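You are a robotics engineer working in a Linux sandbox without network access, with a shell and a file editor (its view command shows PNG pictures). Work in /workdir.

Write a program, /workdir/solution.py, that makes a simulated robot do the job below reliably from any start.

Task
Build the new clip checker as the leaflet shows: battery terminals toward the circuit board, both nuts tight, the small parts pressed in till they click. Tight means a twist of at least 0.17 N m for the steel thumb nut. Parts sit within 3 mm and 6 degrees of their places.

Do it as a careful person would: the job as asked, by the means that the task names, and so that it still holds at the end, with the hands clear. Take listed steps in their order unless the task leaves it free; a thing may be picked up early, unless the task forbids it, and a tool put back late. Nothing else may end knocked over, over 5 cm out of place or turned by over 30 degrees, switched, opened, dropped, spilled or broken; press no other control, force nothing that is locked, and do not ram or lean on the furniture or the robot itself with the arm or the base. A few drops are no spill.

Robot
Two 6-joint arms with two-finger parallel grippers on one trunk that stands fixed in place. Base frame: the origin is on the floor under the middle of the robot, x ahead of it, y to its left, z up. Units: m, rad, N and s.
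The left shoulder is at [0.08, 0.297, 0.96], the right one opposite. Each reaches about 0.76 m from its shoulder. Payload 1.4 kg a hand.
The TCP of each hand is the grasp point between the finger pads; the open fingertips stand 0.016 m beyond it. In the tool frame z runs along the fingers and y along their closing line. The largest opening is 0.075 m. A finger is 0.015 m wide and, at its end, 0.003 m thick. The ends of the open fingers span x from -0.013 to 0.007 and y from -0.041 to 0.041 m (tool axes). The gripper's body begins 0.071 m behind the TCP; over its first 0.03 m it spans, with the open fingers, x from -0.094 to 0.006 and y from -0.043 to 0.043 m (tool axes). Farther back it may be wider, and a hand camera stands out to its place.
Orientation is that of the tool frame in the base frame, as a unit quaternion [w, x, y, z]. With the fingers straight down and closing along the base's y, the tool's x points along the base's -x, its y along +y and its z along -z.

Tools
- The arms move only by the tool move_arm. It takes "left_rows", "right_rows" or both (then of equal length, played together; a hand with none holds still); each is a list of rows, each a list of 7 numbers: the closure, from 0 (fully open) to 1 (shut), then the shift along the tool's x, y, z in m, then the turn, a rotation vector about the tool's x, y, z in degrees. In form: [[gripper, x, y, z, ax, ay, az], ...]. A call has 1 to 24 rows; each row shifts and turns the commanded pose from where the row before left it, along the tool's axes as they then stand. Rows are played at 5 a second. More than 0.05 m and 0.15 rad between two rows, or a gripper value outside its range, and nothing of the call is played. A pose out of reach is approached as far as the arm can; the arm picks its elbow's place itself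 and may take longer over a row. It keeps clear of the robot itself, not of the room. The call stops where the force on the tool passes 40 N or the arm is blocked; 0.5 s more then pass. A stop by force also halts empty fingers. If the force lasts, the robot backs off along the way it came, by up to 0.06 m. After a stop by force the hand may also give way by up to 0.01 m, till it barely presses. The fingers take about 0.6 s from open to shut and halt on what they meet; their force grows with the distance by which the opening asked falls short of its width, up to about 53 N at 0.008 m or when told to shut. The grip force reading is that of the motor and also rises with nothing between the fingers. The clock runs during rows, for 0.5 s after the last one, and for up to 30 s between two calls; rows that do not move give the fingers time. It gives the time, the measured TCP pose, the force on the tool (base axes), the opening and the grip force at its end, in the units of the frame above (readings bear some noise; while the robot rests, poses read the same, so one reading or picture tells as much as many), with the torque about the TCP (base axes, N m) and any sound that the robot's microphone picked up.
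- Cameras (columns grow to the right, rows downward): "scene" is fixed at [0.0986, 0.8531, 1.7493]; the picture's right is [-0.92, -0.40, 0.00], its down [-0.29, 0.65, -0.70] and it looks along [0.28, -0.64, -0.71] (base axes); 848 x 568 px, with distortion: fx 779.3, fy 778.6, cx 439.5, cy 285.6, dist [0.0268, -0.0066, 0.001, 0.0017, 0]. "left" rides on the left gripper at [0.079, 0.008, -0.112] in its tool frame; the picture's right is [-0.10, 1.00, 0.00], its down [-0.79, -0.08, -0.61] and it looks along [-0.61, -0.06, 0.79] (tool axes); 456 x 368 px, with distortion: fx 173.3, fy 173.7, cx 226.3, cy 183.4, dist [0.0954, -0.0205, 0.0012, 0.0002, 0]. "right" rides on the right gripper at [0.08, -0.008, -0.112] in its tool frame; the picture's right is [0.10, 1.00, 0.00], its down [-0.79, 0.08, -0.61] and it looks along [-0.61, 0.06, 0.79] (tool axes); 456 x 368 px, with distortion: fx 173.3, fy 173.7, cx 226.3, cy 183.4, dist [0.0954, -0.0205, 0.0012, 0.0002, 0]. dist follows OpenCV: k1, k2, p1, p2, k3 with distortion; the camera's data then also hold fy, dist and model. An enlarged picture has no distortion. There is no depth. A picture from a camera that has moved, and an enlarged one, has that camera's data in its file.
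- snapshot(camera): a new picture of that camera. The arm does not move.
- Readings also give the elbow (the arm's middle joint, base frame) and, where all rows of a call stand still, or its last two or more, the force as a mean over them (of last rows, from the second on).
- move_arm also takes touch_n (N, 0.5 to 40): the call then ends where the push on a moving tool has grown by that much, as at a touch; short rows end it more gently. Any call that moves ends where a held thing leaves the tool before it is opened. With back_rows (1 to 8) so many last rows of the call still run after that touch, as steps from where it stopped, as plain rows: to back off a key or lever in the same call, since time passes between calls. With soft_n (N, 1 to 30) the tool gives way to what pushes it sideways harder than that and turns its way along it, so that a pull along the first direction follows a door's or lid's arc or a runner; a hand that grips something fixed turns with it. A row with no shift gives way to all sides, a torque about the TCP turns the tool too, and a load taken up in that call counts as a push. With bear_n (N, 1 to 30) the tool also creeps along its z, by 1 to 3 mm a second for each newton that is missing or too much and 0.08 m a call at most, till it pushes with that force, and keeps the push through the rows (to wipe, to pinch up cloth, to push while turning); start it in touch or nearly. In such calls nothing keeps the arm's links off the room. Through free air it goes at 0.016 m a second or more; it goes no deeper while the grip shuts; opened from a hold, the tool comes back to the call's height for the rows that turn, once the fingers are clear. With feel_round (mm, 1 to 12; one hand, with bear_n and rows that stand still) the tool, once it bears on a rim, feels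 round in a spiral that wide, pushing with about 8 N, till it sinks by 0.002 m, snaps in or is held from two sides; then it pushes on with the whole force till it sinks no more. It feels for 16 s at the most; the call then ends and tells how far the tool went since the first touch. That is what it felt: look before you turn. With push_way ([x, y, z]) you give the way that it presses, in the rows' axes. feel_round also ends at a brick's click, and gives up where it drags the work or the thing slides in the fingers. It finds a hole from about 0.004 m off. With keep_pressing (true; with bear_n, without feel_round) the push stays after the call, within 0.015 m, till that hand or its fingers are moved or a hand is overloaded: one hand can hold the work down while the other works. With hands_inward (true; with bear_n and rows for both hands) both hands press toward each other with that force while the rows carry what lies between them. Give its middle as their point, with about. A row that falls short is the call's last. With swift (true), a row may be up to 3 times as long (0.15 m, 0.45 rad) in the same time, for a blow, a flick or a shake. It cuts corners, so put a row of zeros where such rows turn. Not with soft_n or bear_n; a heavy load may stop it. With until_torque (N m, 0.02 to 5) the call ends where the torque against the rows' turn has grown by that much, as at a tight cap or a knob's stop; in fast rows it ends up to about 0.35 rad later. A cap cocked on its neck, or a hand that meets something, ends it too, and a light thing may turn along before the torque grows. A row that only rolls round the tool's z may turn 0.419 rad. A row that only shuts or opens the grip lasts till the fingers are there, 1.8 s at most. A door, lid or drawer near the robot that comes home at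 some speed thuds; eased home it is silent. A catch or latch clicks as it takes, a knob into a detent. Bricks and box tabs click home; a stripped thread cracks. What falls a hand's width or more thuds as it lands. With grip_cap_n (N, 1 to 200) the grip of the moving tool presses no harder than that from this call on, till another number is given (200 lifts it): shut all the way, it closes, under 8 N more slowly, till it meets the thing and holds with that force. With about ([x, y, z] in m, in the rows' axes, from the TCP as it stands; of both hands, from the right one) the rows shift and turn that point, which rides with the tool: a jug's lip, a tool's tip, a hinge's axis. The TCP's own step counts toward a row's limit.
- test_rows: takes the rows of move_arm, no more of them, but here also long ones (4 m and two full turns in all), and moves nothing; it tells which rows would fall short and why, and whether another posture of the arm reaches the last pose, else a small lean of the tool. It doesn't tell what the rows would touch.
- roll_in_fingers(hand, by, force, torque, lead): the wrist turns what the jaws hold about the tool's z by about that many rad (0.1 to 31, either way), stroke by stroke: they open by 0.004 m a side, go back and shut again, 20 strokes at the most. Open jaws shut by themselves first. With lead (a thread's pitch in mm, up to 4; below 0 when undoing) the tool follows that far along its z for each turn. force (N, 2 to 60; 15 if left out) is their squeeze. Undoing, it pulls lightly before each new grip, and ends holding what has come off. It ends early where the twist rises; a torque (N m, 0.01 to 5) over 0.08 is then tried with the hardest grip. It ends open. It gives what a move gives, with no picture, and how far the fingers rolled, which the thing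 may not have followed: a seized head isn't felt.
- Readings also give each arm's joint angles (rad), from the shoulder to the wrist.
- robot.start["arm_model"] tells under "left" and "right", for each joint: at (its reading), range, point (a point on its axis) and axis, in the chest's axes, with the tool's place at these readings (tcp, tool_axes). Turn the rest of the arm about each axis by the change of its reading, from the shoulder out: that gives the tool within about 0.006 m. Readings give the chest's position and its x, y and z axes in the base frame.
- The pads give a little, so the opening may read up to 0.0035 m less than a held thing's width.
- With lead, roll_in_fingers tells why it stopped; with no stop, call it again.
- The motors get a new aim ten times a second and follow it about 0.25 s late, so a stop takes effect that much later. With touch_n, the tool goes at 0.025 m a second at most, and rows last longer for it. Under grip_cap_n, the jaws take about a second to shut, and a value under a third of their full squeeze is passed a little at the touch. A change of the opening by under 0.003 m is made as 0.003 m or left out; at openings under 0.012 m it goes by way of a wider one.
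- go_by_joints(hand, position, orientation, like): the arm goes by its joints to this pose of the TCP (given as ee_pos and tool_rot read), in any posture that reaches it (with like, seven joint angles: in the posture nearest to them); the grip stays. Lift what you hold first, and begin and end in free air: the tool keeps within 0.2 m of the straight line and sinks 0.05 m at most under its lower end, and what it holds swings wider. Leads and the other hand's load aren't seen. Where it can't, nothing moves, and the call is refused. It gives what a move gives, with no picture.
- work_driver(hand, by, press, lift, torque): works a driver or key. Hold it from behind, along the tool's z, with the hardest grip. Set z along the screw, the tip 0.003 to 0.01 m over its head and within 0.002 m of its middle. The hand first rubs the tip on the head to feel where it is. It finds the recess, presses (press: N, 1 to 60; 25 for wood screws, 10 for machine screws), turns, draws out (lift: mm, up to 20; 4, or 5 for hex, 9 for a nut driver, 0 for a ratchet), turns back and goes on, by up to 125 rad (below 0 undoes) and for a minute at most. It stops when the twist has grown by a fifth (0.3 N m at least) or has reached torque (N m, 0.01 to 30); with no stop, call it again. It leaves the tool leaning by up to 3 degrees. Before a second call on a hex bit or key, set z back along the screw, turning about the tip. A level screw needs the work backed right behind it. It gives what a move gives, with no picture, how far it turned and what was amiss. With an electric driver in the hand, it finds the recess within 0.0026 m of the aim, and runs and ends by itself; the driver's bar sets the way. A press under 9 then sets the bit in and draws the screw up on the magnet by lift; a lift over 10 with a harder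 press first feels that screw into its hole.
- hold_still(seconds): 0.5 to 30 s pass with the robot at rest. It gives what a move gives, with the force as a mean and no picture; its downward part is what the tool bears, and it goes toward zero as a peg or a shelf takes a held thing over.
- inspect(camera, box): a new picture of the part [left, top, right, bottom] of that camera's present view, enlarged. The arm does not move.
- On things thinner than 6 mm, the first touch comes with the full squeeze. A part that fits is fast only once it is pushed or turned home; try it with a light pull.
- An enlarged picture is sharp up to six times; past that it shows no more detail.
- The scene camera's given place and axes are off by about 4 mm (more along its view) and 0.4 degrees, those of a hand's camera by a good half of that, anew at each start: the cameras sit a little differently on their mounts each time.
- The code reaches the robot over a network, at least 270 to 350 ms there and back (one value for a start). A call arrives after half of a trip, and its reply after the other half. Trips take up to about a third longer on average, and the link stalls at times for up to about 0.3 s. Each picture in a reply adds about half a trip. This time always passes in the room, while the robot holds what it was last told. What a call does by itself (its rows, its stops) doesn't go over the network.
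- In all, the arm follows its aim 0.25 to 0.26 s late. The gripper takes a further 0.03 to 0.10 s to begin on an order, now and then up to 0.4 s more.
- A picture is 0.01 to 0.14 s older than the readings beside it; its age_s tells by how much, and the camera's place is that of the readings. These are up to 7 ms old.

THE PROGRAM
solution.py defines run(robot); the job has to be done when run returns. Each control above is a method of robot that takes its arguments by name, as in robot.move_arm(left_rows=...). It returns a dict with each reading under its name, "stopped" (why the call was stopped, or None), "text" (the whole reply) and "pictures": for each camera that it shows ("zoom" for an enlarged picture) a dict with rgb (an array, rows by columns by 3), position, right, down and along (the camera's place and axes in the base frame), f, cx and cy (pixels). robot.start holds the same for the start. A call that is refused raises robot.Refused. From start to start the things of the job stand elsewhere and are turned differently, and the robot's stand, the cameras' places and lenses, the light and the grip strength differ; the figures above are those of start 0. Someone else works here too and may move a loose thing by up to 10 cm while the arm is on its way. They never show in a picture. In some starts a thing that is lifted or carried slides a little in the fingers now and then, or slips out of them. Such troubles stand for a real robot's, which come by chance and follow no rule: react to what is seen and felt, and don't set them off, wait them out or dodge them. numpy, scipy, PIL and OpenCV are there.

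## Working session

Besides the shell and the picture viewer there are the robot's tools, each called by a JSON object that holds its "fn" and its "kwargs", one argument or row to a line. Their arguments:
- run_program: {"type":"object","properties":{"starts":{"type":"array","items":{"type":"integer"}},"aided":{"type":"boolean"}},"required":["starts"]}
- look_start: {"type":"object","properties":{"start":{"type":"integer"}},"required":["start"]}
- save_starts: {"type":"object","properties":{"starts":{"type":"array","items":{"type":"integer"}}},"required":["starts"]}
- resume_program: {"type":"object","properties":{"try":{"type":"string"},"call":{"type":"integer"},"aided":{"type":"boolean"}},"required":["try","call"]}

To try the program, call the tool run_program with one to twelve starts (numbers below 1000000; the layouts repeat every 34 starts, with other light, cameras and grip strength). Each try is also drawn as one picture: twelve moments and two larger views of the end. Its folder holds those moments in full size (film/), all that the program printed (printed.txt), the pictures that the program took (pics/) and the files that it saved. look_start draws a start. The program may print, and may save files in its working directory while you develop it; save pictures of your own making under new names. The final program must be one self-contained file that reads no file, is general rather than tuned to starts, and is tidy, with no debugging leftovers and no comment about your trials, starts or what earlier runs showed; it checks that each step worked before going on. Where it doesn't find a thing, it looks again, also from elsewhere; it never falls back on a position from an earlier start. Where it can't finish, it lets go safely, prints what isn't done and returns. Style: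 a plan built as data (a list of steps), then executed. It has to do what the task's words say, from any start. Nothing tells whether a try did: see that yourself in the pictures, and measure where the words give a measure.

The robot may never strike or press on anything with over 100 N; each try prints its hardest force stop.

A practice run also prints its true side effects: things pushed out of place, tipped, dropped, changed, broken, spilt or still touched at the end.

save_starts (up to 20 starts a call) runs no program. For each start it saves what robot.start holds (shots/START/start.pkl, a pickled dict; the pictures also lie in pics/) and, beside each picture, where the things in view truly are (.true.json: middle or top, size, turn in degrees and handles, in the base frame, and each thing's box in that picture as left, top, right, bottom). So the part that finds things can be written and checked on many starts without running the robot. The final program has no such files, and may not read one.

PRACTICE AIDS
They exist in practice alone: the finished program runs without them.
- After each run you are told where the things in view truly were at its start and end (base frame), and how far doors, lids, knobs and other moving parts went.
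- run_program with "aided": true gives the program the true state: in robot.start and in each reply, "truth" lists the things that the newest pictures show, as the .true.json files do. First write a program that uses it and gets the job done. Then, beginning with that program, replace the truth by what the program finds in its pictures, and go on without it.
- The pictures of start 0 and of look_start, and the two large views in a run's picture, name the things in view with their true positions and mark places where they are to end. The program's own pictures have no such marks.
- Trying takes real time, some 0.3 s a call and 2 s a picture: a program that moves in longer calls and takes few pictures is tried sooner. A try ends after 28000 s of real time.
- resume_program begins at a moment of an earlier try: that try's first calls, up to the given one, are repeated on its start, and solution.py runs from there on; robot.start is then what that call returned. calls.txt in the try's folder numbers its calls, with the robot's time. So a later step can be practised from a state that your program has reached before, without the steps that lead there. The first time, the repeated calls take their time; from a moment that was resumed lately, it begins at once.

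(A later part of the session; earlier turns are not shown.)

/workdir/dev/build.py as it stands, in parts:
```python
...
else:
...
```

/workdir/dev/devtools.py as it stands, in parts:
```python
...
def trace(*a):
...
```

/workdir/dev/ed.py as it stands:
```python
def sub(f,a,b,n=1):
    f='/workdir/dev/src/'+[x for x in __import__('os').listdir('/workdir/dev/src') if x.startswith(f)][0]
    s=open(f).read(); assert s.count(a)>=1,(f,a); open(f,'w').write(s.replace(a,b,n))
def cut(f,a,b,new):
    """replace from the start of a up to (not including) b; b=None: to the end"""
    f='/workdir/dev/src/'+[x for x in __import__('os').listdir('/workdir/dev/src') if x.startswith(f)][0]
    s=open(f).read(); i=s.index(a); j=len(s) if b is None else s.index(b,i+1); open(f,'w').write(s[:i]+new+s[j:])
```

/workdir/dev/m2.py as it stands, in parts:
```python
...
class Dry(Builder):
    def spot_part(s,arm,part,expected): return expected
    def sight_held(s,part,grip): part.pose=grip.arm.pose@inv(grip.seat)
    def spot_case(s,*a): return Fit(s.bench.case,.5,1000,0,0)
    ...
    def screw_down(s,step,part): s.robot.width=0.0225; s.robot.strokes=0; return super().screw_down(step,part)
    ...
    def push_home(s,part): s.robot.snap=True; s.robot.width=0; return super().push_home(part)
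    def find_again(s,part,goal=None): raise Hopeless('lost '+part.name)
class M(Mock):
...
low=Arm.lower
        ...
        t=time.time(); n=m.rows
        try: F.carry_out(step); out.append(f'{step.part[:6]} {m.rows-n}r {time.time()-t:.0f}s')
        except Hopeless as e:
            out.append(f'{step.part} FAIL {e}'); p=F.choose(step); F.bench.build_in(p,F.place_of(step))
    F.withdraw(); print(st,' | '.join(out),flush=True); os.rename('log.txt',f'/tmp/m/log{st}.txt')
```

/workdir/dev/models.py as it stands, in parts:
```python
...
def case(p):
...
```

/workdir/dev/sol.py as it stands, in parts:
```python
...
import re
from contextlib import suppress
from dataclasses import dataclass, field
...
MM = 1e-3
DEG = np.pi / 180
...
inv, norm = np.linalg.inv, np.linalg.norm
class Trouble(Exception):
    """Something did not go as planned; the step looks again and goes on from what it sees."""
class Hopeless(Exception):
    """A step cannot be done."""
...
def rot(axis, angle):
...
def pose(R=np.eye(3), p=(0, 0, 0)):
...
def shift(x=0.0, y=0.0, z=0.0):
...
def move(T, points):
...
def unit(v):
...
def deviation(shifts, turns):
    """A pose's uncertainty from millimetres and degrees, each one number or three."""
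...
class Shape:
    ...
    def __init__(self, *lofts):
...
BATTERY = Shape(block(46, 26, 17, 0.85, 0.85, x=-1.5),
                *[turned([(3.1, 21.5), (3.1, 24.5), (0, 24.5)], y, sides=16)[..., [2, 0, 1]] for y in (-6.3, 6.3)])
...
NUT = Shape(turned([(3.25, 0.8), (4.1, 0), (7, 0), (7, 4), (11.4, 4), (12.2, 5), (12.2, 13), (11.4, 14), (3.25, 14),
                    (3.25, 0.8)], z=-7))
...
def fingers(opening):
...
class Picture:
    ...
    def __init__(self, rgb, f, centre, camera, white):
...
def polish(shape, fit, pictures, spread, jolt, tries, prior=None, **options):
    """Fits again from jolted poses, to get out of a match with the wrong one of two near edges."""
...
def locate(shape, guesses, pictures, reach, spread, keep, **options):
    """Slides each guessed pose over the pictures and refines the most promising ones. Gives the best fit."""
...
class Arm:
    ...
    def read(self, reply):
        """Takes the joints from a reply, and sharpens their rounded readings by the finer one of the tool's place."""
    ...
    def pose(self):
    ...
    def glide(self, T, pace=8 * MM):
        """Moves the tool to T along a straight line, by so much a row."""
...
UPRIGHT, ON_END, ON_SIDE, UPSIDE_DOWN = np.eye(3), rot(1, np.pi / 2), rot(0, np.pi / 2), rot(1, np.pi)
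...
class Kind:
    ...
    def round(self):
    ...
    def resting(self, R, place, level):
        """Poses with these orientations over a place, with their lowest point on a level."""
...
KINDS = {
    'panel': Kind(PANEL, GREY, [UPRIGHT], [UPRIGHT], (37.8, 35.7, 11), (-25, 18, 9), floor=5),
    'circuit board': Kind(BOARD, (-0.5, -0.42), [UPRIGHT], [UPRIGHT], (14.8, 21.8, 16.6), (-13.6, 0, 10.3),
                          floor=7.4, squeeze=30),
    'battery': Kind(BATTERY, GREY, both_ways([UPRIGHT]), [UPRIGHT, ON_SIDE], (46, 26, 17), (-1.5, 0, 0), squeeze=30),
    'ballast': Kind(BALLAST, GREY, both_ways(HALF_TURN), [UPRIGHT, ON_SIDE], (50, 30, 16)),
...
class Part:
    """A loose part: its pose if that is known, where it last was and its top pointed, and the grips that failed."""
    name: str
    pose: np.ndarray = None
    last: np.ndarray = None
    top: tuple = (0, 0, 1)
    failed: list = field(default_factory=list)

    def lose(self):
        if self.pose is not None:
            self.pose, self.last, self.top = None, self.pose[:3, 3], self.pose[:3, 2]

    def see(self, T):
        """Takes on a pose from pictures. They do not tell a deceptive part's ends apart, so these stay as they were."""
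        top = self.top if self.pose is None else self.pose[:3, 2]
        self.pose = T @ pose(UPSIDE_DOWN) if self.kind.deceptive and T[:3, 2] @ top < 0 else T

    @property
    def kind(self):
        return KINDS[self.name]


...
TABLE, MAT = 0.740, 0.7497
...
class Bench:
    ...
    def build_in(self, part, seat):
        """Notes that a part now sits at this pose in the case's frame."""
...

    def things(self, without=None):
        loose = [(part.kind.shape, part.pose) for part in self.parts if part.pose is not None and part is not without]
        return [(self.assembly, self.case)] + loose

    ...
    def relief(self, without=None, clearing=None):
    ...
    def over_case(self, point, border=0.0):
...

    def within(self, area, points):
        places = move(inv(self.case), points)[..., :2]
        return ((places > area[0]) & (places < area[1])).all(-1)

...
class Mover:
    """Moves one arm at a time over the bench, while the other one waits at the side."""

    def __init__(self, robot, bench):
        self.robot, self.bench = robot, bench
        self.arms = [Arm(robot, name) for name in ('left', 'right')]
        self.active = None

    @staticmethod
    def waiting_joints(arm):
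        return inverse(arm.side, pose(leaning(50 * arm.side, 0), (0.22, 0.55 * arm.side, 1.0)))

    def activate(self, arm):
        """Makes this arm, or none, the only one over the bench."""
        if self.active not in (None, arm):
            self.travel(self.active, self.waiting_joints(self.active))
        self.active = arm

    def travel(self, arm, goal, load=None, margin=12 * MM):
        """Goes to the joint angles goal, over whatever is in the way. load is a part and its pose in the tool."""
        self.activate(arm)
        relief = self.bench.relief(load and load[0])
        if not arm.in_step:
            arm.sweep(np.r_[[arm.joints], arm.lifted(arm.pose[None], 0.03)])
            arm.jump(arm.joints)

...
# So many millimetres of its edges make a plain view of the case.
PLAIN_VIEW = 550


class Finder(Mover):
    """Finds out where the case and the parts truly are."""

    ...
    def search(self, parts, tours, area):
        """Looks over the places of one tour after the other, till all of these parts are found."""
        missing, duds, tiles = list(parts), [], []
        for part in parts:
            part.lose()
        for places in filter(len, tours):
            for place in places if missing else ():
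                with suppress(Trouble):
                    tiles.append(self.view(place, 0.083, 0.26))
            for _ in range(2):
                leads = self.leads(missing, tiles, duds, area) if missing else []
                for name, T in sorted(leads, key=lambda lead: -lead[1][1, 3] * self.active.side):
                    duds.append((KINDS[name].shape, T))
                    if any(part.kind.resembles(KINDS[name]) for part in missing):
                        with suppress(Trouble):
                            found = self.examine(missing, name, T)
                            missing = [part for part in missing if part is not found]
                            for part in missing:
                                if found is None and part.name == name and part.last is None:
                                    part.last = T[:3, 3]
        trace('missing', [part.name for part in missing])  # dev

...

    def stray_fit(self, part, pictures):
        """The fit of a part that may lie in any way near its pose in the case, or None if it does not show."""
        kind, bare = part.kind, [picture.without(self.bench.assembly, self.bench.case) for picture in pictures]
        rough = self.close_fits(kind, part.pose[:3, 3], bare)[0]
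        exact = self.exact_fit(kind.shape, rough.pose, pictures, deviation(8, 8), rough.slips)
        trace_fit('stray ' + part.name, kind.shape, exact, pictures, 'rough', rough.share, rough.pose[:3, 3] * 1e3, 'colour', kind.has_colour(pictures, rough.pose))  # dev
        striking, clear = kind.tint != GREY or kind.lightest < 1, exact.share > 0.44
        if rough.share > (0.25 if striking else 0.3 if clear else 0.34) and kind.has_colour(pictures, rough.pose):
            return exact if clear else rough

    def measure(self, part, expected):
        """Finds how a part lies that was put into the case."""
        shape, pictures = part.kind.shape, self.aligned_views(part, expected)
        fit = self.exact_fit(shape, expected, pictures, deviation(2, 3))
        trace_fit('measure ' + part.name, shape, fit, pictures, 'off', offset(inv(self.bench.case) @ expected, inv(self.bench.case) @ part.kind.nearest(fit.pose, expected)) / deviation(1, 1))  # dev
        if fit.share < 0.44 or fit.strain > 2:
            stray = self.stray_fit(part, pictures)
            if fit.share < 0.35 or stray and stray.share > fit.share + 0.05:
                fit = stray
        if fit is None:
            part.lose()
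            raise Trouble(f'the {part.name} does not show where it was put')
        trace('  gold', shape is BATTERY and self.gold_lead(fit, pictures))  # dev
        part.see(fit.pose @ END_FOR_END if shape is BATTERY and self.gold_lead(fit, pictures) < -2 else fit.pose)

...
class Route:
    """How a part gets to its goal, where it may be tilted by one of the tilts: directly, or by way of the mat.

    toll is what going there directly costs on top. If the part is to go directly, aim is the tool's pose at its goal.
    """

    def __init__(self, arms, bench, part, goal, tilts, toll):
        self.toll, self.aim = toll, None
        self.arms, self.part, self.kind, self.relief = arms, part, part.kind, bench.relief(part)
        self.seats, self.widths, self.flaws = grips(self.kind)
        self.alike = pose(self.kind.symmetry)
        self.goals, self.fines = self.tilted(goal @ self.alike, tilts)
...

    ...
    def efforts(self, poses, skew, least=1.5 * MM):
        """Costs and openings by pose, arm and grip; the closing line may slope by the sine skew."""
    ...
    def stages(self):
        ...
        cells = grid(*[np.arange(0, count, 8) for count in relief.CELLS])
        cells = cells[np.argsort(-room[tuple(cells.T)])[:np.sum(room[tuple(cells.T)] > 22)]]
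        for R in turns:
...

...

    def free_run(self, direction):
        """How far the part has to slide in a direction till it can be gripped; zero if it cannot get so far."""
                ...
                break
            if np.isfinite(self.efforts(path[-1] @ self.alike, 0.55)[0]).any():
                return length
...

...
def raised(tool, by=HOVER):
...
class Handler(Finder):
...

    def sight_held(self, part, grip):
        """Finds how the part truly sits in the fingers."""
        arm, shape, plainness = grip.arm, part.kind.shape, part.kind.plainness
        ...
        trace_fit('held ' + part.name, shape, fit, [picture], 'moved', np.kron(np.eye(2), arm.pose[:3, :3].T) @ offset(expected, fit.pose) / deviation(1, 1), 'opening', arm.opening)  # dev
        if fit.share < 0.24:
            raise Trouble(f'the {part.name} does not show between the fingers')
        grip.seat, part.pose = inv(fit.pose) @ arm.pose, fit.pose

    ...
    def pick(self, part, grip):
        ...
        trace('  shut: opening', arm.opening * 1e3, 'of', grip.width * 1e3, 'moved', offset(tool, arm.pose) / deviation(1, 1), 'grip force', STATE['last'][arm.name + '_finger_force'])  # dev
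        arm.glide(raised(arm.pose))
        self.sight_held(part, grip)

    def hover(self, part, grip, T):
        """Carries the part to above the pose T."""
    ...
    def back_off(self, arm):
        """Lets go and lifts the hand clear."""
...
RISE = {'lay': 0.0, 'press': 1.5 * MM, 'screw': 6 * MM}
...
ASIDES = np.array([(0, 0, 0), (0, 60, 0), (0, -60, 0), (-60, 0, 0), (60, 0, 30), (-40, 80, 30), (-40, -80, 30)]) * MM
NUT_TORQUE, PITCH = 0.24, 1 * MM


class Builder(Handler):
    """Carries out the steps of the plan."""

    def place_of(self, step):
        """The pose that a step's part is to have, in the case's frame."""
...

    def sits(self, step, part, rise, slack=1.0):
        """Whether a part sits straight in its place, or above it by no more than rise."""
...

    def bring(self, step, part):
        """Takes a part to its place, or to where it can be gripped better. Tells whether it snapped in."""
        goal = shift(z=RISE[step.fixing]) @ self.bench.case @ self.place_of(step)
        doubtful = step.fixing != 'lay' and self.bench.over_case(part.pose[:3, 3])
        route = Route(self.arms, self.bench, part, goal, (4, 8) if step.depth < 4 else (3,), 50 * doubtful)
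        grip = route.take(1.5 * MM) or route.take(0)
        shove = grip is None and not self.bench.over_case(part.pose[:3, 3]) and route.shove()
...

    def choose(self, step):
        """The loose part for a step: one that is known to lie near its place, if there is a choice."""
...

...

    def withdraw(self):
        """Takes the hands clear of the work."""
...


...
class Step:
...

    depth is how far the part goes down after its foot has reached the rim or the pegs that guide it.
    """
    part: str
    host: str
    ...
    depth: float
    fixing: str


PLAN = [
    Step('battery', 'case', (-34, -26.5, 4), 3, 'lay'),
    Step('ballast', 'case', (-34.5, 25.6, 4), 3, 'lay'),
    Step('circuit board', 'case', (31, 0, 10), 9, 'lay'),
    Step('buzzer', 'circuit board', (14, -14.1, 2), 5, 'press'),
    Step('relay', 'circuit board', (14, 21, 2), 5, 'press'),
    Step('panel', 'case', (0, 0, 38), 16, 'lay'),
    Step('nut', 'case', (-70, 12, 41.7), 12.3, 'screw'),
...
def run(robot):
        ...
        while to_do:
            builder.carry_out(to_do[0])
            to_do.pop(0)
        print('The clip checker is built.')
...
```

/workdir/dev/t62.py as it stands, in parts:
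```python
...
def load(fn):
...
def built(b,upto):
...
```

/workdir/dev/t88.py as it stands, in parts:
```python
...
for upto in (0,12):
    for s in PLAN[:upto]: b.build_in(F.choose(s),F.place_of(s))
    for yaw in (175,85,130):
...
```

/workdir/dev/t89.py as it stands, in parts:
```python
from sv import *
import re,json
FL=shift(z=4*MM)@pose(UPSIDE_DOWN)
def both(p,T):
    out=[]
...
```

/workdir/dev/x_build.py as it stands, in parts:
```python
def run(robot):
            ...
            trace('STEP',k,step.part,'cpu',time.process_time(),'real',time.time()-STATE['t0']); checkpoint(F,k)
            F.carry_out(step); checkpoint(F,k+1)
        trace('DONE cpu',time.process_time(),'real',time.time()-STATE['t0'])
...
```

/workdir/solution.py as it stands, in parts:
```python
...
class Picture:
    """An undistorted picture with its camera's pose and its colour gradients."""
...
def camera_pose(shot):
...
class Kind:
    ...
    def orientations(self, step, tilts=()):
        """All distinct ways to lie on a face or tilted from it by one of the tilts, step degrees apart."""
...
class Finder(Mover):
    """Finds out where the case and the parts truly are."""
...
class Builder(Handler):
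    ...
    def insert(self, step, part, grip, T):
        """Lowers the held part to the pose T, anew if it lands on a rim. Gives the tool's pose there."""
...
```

View /workdir/dev/v.png

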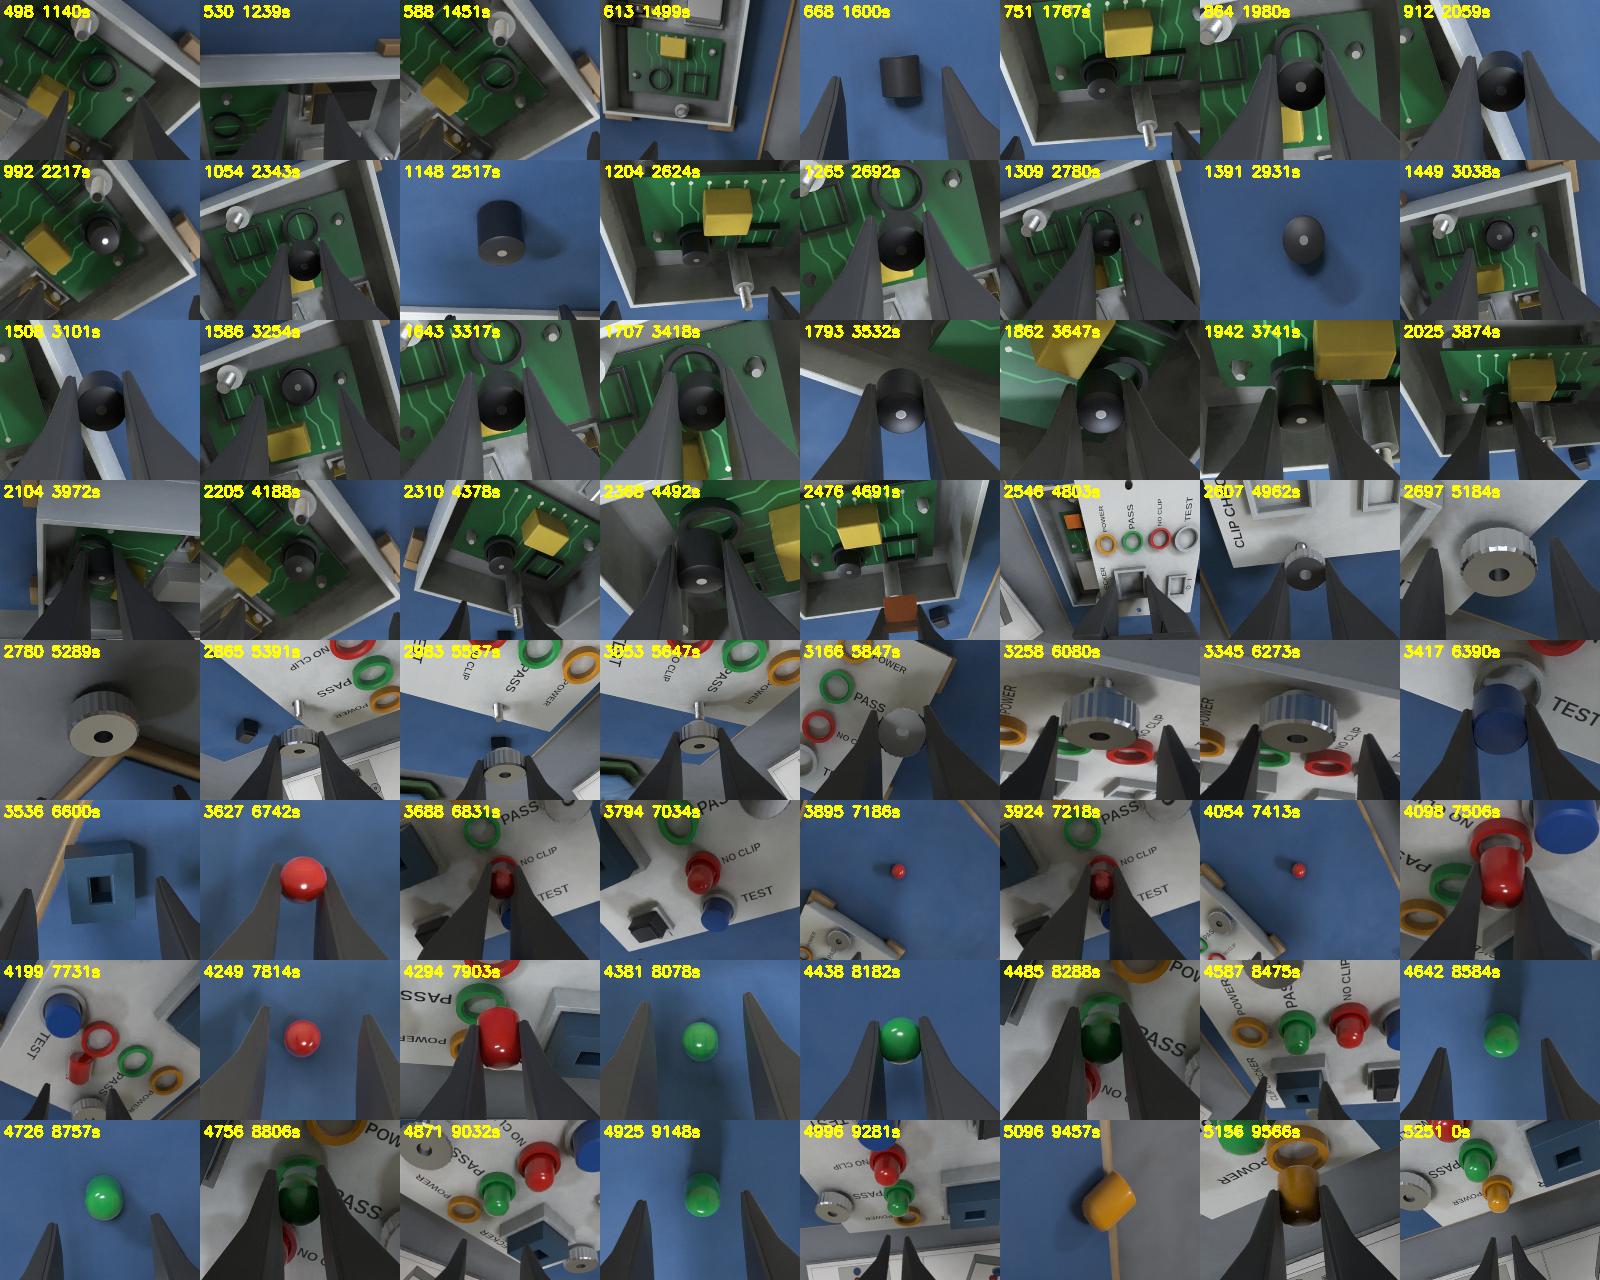

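```bash
cd /workdir/dev; cat /tmp/bad.txt | tail -4; cat > e90.py <<'E'
from ed import *
sub('a_','import re\n','import re\nimport time\n')
# nut: either way up
sub('g_','''PLAIN_VIEW = 550
''','''PLAIN_VIEW = 550

# Turns a nut over so that only its collar changes place.
COLLAR_OVER = shift(z=4 * MM) @ pose(UPSIDE_DOWN)
''')
sub('g_','''    def stray_fit(self, part, pictures):''','''    @staticmethod
    def check_collar(fit, pictures):
        """The fit of a nut, or that of the nut turned over if the pictures show its collar on the other side."""
        spread, over = deviation(2, 3), fit.pose @ COLLAR_OVER
        guesses = shift(*np.outer(unit((over - pictures[0].camera)[:3, 3]), (-3, 0, 3)) * MM) @ over
        rival = polish(NUT, locate(NUT, guesses, pictures, 4 * MM, spread, 3), pictures, spread, deviation(0.6, 1.5), 6)
        trace('  collar', fit.worth, rival.worth, rival.share)  # dev
        return rival if rival.share > 0.42 and rival.worth > 1.15 * fit.worth else fit

    def stray_fit(self, part, pictures):''')
sub('g_','''        trace('  gold', shape is BATTERY''','''        if shape is NUT:
            fit = self.check_collar(fit, pictures)
        trace('  gold', shape is BATTERY''')
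sub('i_','''    def sight_held(self, part, grip):
        """Finds how the part truly sits in the fingers."""''','''    def sight_held(self, part, grip, just_taken=False):
        """Finds how the part truly sits in the fingers."""''')
sub('i_','''        if fit.share < 0.24:
            raise Trouble(f'the {part.name} does not show between''','''        if just_taken and shape is NUT:
            fit = self.check_collar(fit, [picture])
        if fit.share < 0.24:
            raise Trouble(f'the {part.name} does not show between''')
sub('i_','''        arm.glide(raised(arm.pose))
        self.sight_held(part, grip)

    def hover''','''        arm.glide(raised(arm.pose))
        self.sight_held(part, grip, just_taken=True)

    def hover''')
# bench
sub('e_','''    """A loose part: its pose if that is known, where it last was and its top pointed, and the grips that failed."""''',
'''    """A loose part: its pose if that is known, where it last was and its top pointed, and the grips that failed.

    dead_ends counts how often there was no way to take it.
    """''')
sub('e_','''    failed: list = field(default_factory=list)
''','''    failed: list = field(default_factory=list)
    dead_ends: int = 0
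''')
sub('e_','''    def things(self, without=None):''','''    def draft(self, parts):
        """A copy with these loose parts, to see what would be; it shares the seats, which never change."""
        twin = copy.copy(self)
        twin.parts = list(parts)
        return twin

    def things(self, without=None):''')
sub('e_','''    def within(self, area, points):''','''    def in_front(self, points):
        """Whether points lie on the robot's side of the case's middle."""
        return move(inv(self.case), points)[..., 1] < 0

    def within(self, area, points):''')
# route
sub('h_','''    toll is what going there directly costs on top. If the part is to go directly, aim is the tool's pose at its goal.
    """''','''    toll is what going there directly costs on top; an infinite one leaves the part on the mat in front of the case.
    If the part is to go directly, aim is the tool's pose at its goal.
    """''')
sub('h_','''        self.toll, self.aim = toll, None
''','''        self.bench, self.toll, self.aim = bench, toll, None
''')
sub('h_','''        cells = cells[np.argsort(-room''','''        if np.isinf(self.toll):
            cells = cells[self.bench.in_front(np.c_[relief.CORNER + cells * MM, np.full(len(cells), MAT)])]
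        cells = cells[np.argsort(-room''')
sub('h_','''    def free_run(self, direction):''','''    def can_grip(self, T):
        return np.isfinite(self.efforts(T @ self.alike, 0.55)[0]).any()

    def free_run(self, direction):''')
sub('h_','''            if np.isfinite(self.efforts(path[-1] @ self.alike, 0.55)[0]).any():''','''            if self.can_grip(path[-1]):''')
# builder
sub('j_','''NUT_TORQUE, PITCH = 0.24, 1 * MM
''','''NUT_TORQUE, PITCH = 0.24, 1 * MM

# After so many seconds no new attempt is begun.
PATIENCE = 7 * 3600
''')
sub('j_','''    def place_of(self, step):''','''    def __init__(self, robot, bench):
        super().__init__(robot, bench)
        self.began = time.monotonic()

    def place_of(self, step):''')
sub('j_','''    def bring(self, step, part):
        """Takes a part to its place, or to where it can be gripped better. Tells whether it snapped in."""''','''    def bring(self, step, part, early=False):
        """Takes a part to its place, or to where it can be gripped better. Tells whether it snapped in.

        A part that is taken early, before its step is due, only goes to the mat.
        """''')
sub('j_','''        route = Route(self.arms, self.bench, part, goal, (4, 8) if step.depth < 4 else (3,), 50 * doubtful)
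''','''        toll = np.inf if early else 50 * doubtful
        route = Route(self.arms, self.bench, part, goal, (4, 8) if step.depth < 4 else (3,), toll)
''')
sub('j_','''            part.lose()
            part.last = part.last if''','''            part.lose()
            part.dead_ends += 1
            part.last = part.last if''')
cut_old=open([f for f in __import__('glob').glob('src/j_*')][0]).read()
a=cut_old.index('    def choose(self, step):'); b=cut_old.index('    def withdraw(self):')
new='''    def choose(self, step, parts):
        """Which of the loose parts is for a step: one that is known to lie near its place, if there is a choice."""
        goal = self.bench.case @ self.place_of(step)
        return min((part for part in parts if part.name == step.part),
                   key=lambda part: np.inf if part.pose is None else norm((part.pose - goal)[:3, 3]))

    @contextmanager
    def attempt(self, part):
        """One go at a part; after trouble, the hand is freed for the next one."""
        if time.monotonic() - self.began > PATIENCE:
            raise Hopeless('the time is up')
        if part.dead_ends > 20:
            raise Hopeless(f'the {part.name} is out of reach')
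        try:
            yield
        except Trouble as trouble:
            print(f'{part.name}: {trouble}')
            trace('TROUBLE', trouble)  # dev
            self.back_off(self.active)

    def shielded(self, part, later):
        """Whether a part lies so far behind the case that the later assembly would keep the hands from it."""
        if part.pose is None or later.in_front(part.pose[:3, 3]):
            return False
        return not Route(self.arms, later.draft([]), part, part.pose, (), 0).can_grip(part.pose)

    def clear_ahead(self, steps):
        """Moves to the open mat those parts of the steps that would be shielded when it is their turn."""
        later = self.bench.draft(self.bench.parts)
        for step in steps:
            part = self.choose(step, later.parts)
            for _ in range(8 * (step is not steps[0] and self.shielded(part, later))):
                with self.attempt(part):
                    if part.pose is None:
                        self.find_again(part, self.bench.case @ self.place_of(step))
                    if not self.shielded(part, later):
                        break
                    print(f'{part.name}: moving it out from behind the case')
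                    self.bring(step, part, early=True)
            later.build_in(part, self.place_of(step))

    def carry_out(self, step):
        """Works on a step from whatever the cameras show, till its part is fixed in its place."""
        part, done, slack, tries = self.choose(step, self.bench.parts), False, 1.0, 0
        for _ in range(60):
            with self.attempt(part):
                if part.pose is None:
                    self.find_again(part, self.bench.case @ self.place_of(step))
                if tries > 2 or not self.sits(step, part, RISE[step.fixing] * 1.3, slack):
                    slack, tries = min(slack + 0.35 * self.bench.over_case(part.pose[:3, 3]), 2), 0
                    done = self.bring(step, part)
                elif step.fixing == 'press':
                    tries += 1
                    done = self.push_home(part, 28 if tries == 1 else 36)
                    if part.kind.deceptive and not done and (tries > 2 or self.sits(step, part, -0.7 * MM)):
                        part.pose = part.pose @ pose(UPSIDE_DOWN)
                else:
                    done = step.fixing == 'lay' or self.screw_down(step, part)
            if done:
                self.bench.build_in(part, self.place_of(step))
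                return
        raise Hopeless(f'the {step.part} does not get fixed in its place')

'''
open(__import__('glob').glob('src/j_*')[0],'w').write(cut_old[:a]+new+cut_old[b:])
sub('a_','from contextlib import suppress','from contextlib import contextmanager, suppress')
sub('k_','''    depth is how far the part goes down after its foot has reached the rim or the pegs that guide it.
''','''    depth is how far the part goes down after its foot has reached the rim or the pegs that guide it.
    With clear_first, the parts of later steps are moved out from behind the case beforehand, while it is still low.
''')
sub('k_','''    fixing: str
''','''    fixing: str
    clear_first: bool = False
''')
sub('k_',"(0, 0, 38), 16, 'lay'),","(0, 0, 38), 16, 'lay', clear_first=True),")
sub('k_','''            builder.carry_out(to_do[0])
''','''            if to_do[0].clear_first:
                builder.clear_ahead(to_do)
            builder.carry_out(to_do[0])
''')
E
PYTHONPATH=. python3 e90.py; grep -n "__init__" -A4 src/f_*; sed -i 's/F.choose(s)/F.choose(s,b.parts)/' t62.py t88.py; sed -i 's/F.choose(step)/F.choose(step,F.bench.parts)/; s/def push_home(s,part): \(.*\)super().push_home(part)/def push_home(s,part,most): \1super().push_home(part,most)/; s/def sight_held(s,part,grip):/def sight_held(s,part,grip,just_taken=False):/; s/try: F.carry_out(step);/try: step.clear_first and F.clear_ahead(PLAN[5:]); F.carry_out(step);/' m2.py; sed -i 's/            F.carry_out(step); checkpoint/            step.clear_first and F.clear_ahead(PLAN[k:]); F.carry_out(step); checkpoint/' x_build.py; python3 build.py final; python3 unused.py; python3 build.py lib; ls ../dry
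```

```text
3802 0.61 0.63 | 126 89 | d +0.02 face -0.85
1444 0.42 0.32 | 46 35 | d -0.10 face +0.99
1590 0.59 0.45 | 84 45 | d -0.14 face -0.22
1700 0.61 0.47 | 88 48 | d -0.14 face -0.23
15:    def __init__(self, robot, bench):
16-        self.robot, self.bench = robot, bench
17-        self.arms = [Arm(robot, name) for name in ('left', 'right')]
18-        self.active = None
19-
2316 lines
once: ['run']
long []
True
2350 lines
1.pkl
10.pkl
12.pkl
13.pkl
16.pkl
17.pkl
19.pkl
2.pkl
3.pkl
4.pkl
5.pkl
6.pkl
7.pkl
8.pkl
9.pkl
```

```bash
cd /workdir/dev; cat > t90.py <<'E'
from t62 import *
for st in (1,2,3,4,5,6,7,8,9,10,12,13,16,17,19):
    b,arms=load(f'/workdir/dry/{st}.pkl'); F=Builder.__new__(Builder); F.bench=b; F.arms=arms
    if any(p.pose is None for p in b.parts): continue
    built(b,5); later=b.draft(b.parts); out=[]; t=time.time()
    for s in PLAN[5:]:
        p=F.choose(s,later.parts)
        if s is not PLAN[5] and F.shielded(p,later): out.append((p.name,(move(inv(b.case),p.pose[:3,3])*1e3).round().tolist()))
        later.build_in(p,F.place_of(s))
    print(st,b.case[:2,3].round(3),out,round(time.time()-t),flush=True)
S=pickle.load(open('/workdir/dry/2.pkl','rb')); M=pose(rot(2,-np.pi/2),(0.507,0.129,MAT))@inv(S['case']); S['case']=M@S['case']
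S['parts']=[(n,KINDS[n].resting(rot(2,175*DEG)@ON_END,(0.626,0.124),TABLE) if n=='green lens' else M@T) for n,T in S['parts']]
pickle.dump(S,open('/workdir/dry/20.pkl','wb'))
E
(timeout 400 python3 m2.py 5 > /tmp/d5.txt 2>&1 &); timeout 200 python3 t90.py; timeout 330 python3 m2.py 20; cat /tmp/d5.txt
```

```text
1 [0.46 0.03] [] 1
2 [0.46 0.08] [] 0
3 [0.46 0.08] [('green lens', [154.0, 127.0, -3.0])] 0
4 [0.41 0.08] [('red lens', [21.0, 169.0, -3.0])] 0
5 [0.56 0.03] [('orange lens', [10.0, 87.0, 7.0])] 0
6 [0.56 0.08] [] 0
7 [0.41 0.03] [] 1
9 [0.5  0.14] [('green lens', [183.0, 49.0, 7.0]), ('orange lens', [3.0, 103.0, 7.0])] 0
10 [ 0.41 -0.02] [] 0
12 [ 0.51 -0.07] [('red lens', [74.0, 86.0, 7.0])] 0
13 [0.41 0.08] [] 0
16 [ 0.41 -0.02] [] 0
19 [0.51 0.03] [('green lens', [142.0, 118.0, -3.0])] 0
green lens: moving it out from behind the case
20 batter 315r 29s | ballas 138r 1s | circui 147r 1s | buzzer 154r 2s | relay 129r 1s | panel 270r 11s | nut 343r 3s | nut 344r 2s | key to 134r 2s | rocker 109r 1s | nest 139r 1s | red le 306r 8s | green  288r 9s | orange 356r 9s
orange lens: moving it out from behind the case
5 batter 137r 1s | ballas 163r 13s | circui 141r 6s | buzzer 143r 2s | relay 183r 1s | panel FAIL lost orange lens | nut 509r 2s | nut 539r 2s | key to 188r 2s | rocker 129r 1s | nest 134r 1s | red le 280r 8s | green  263r 8s | orange lens FAIL lost orange lens
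```

```bash
cd /workdir/dev; sed -i 's/^PATIENCE = 7 \* 3600/PATIENCE = 4 * 3600/' src/j_*; cp -r src src_040; python3 build.py final; python3 unused.py; cp ../solution.py solution_040.py; python3 - <<'E'
import symtable,builtins
s=open('/workdir/solution.py').read()
t=symtable.symtable(s,'s','exec'); top={x.get_name() for x in t.get_symbols() if x.is_assigned() or x.is_imported() or x.is_namespace()}
def walk(t):
    for x in t.get_symbols():
        if x.is_global() and x.is_referenced() and x.get_name() not in top and not hasattr(builtins,x.get_name()): print('undefined',x.get_name(),t.get_name())
    for c in t.get_children(): walk(c)
walk(t)
# the nut check of the final file, on a right-way-up and an upside-down nut
import sys,json; sys.path.insert(0,'/workdir'); sys.dont_write_bytecode=True
from solution import *
for n in (1444,1465):
    fn=f'/workdir/runs/039_start25/pics/{n}_zoom'; j=json.load(open(fn+'.json')); rgb=cv2.imread(fn+'.png')[...,::-1].copy()
    p=Picture(rgb,j['f'],(j['cx'],j['cy']),camera_pose(j),np.full(3,128.)); ray=unit(np.r_[(228-j['cx'])/j['f'],(184-j['cy'])/j['f'],1])
    R=KINDS['nut'].orientations(15,(15,)); R=R[R[:,2,2]>0.9]
    f=locate(NUT,np.concatenate([pose(R,move(p.camera,ray*d)) for d in (0.14,0.155,0.18)]),[p],22*MM,deviation(10,10),10)
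    print(n,'up before',f.pose[2,2].round(2),'after',Finder.check_collar(f,[p]).pose[2,2].round(2))
E
```

```text
2316 lines
once: ['run']
long []
True
1444 up before 0.97 after 0.97
1465 up before 0.98 after -0.98
```

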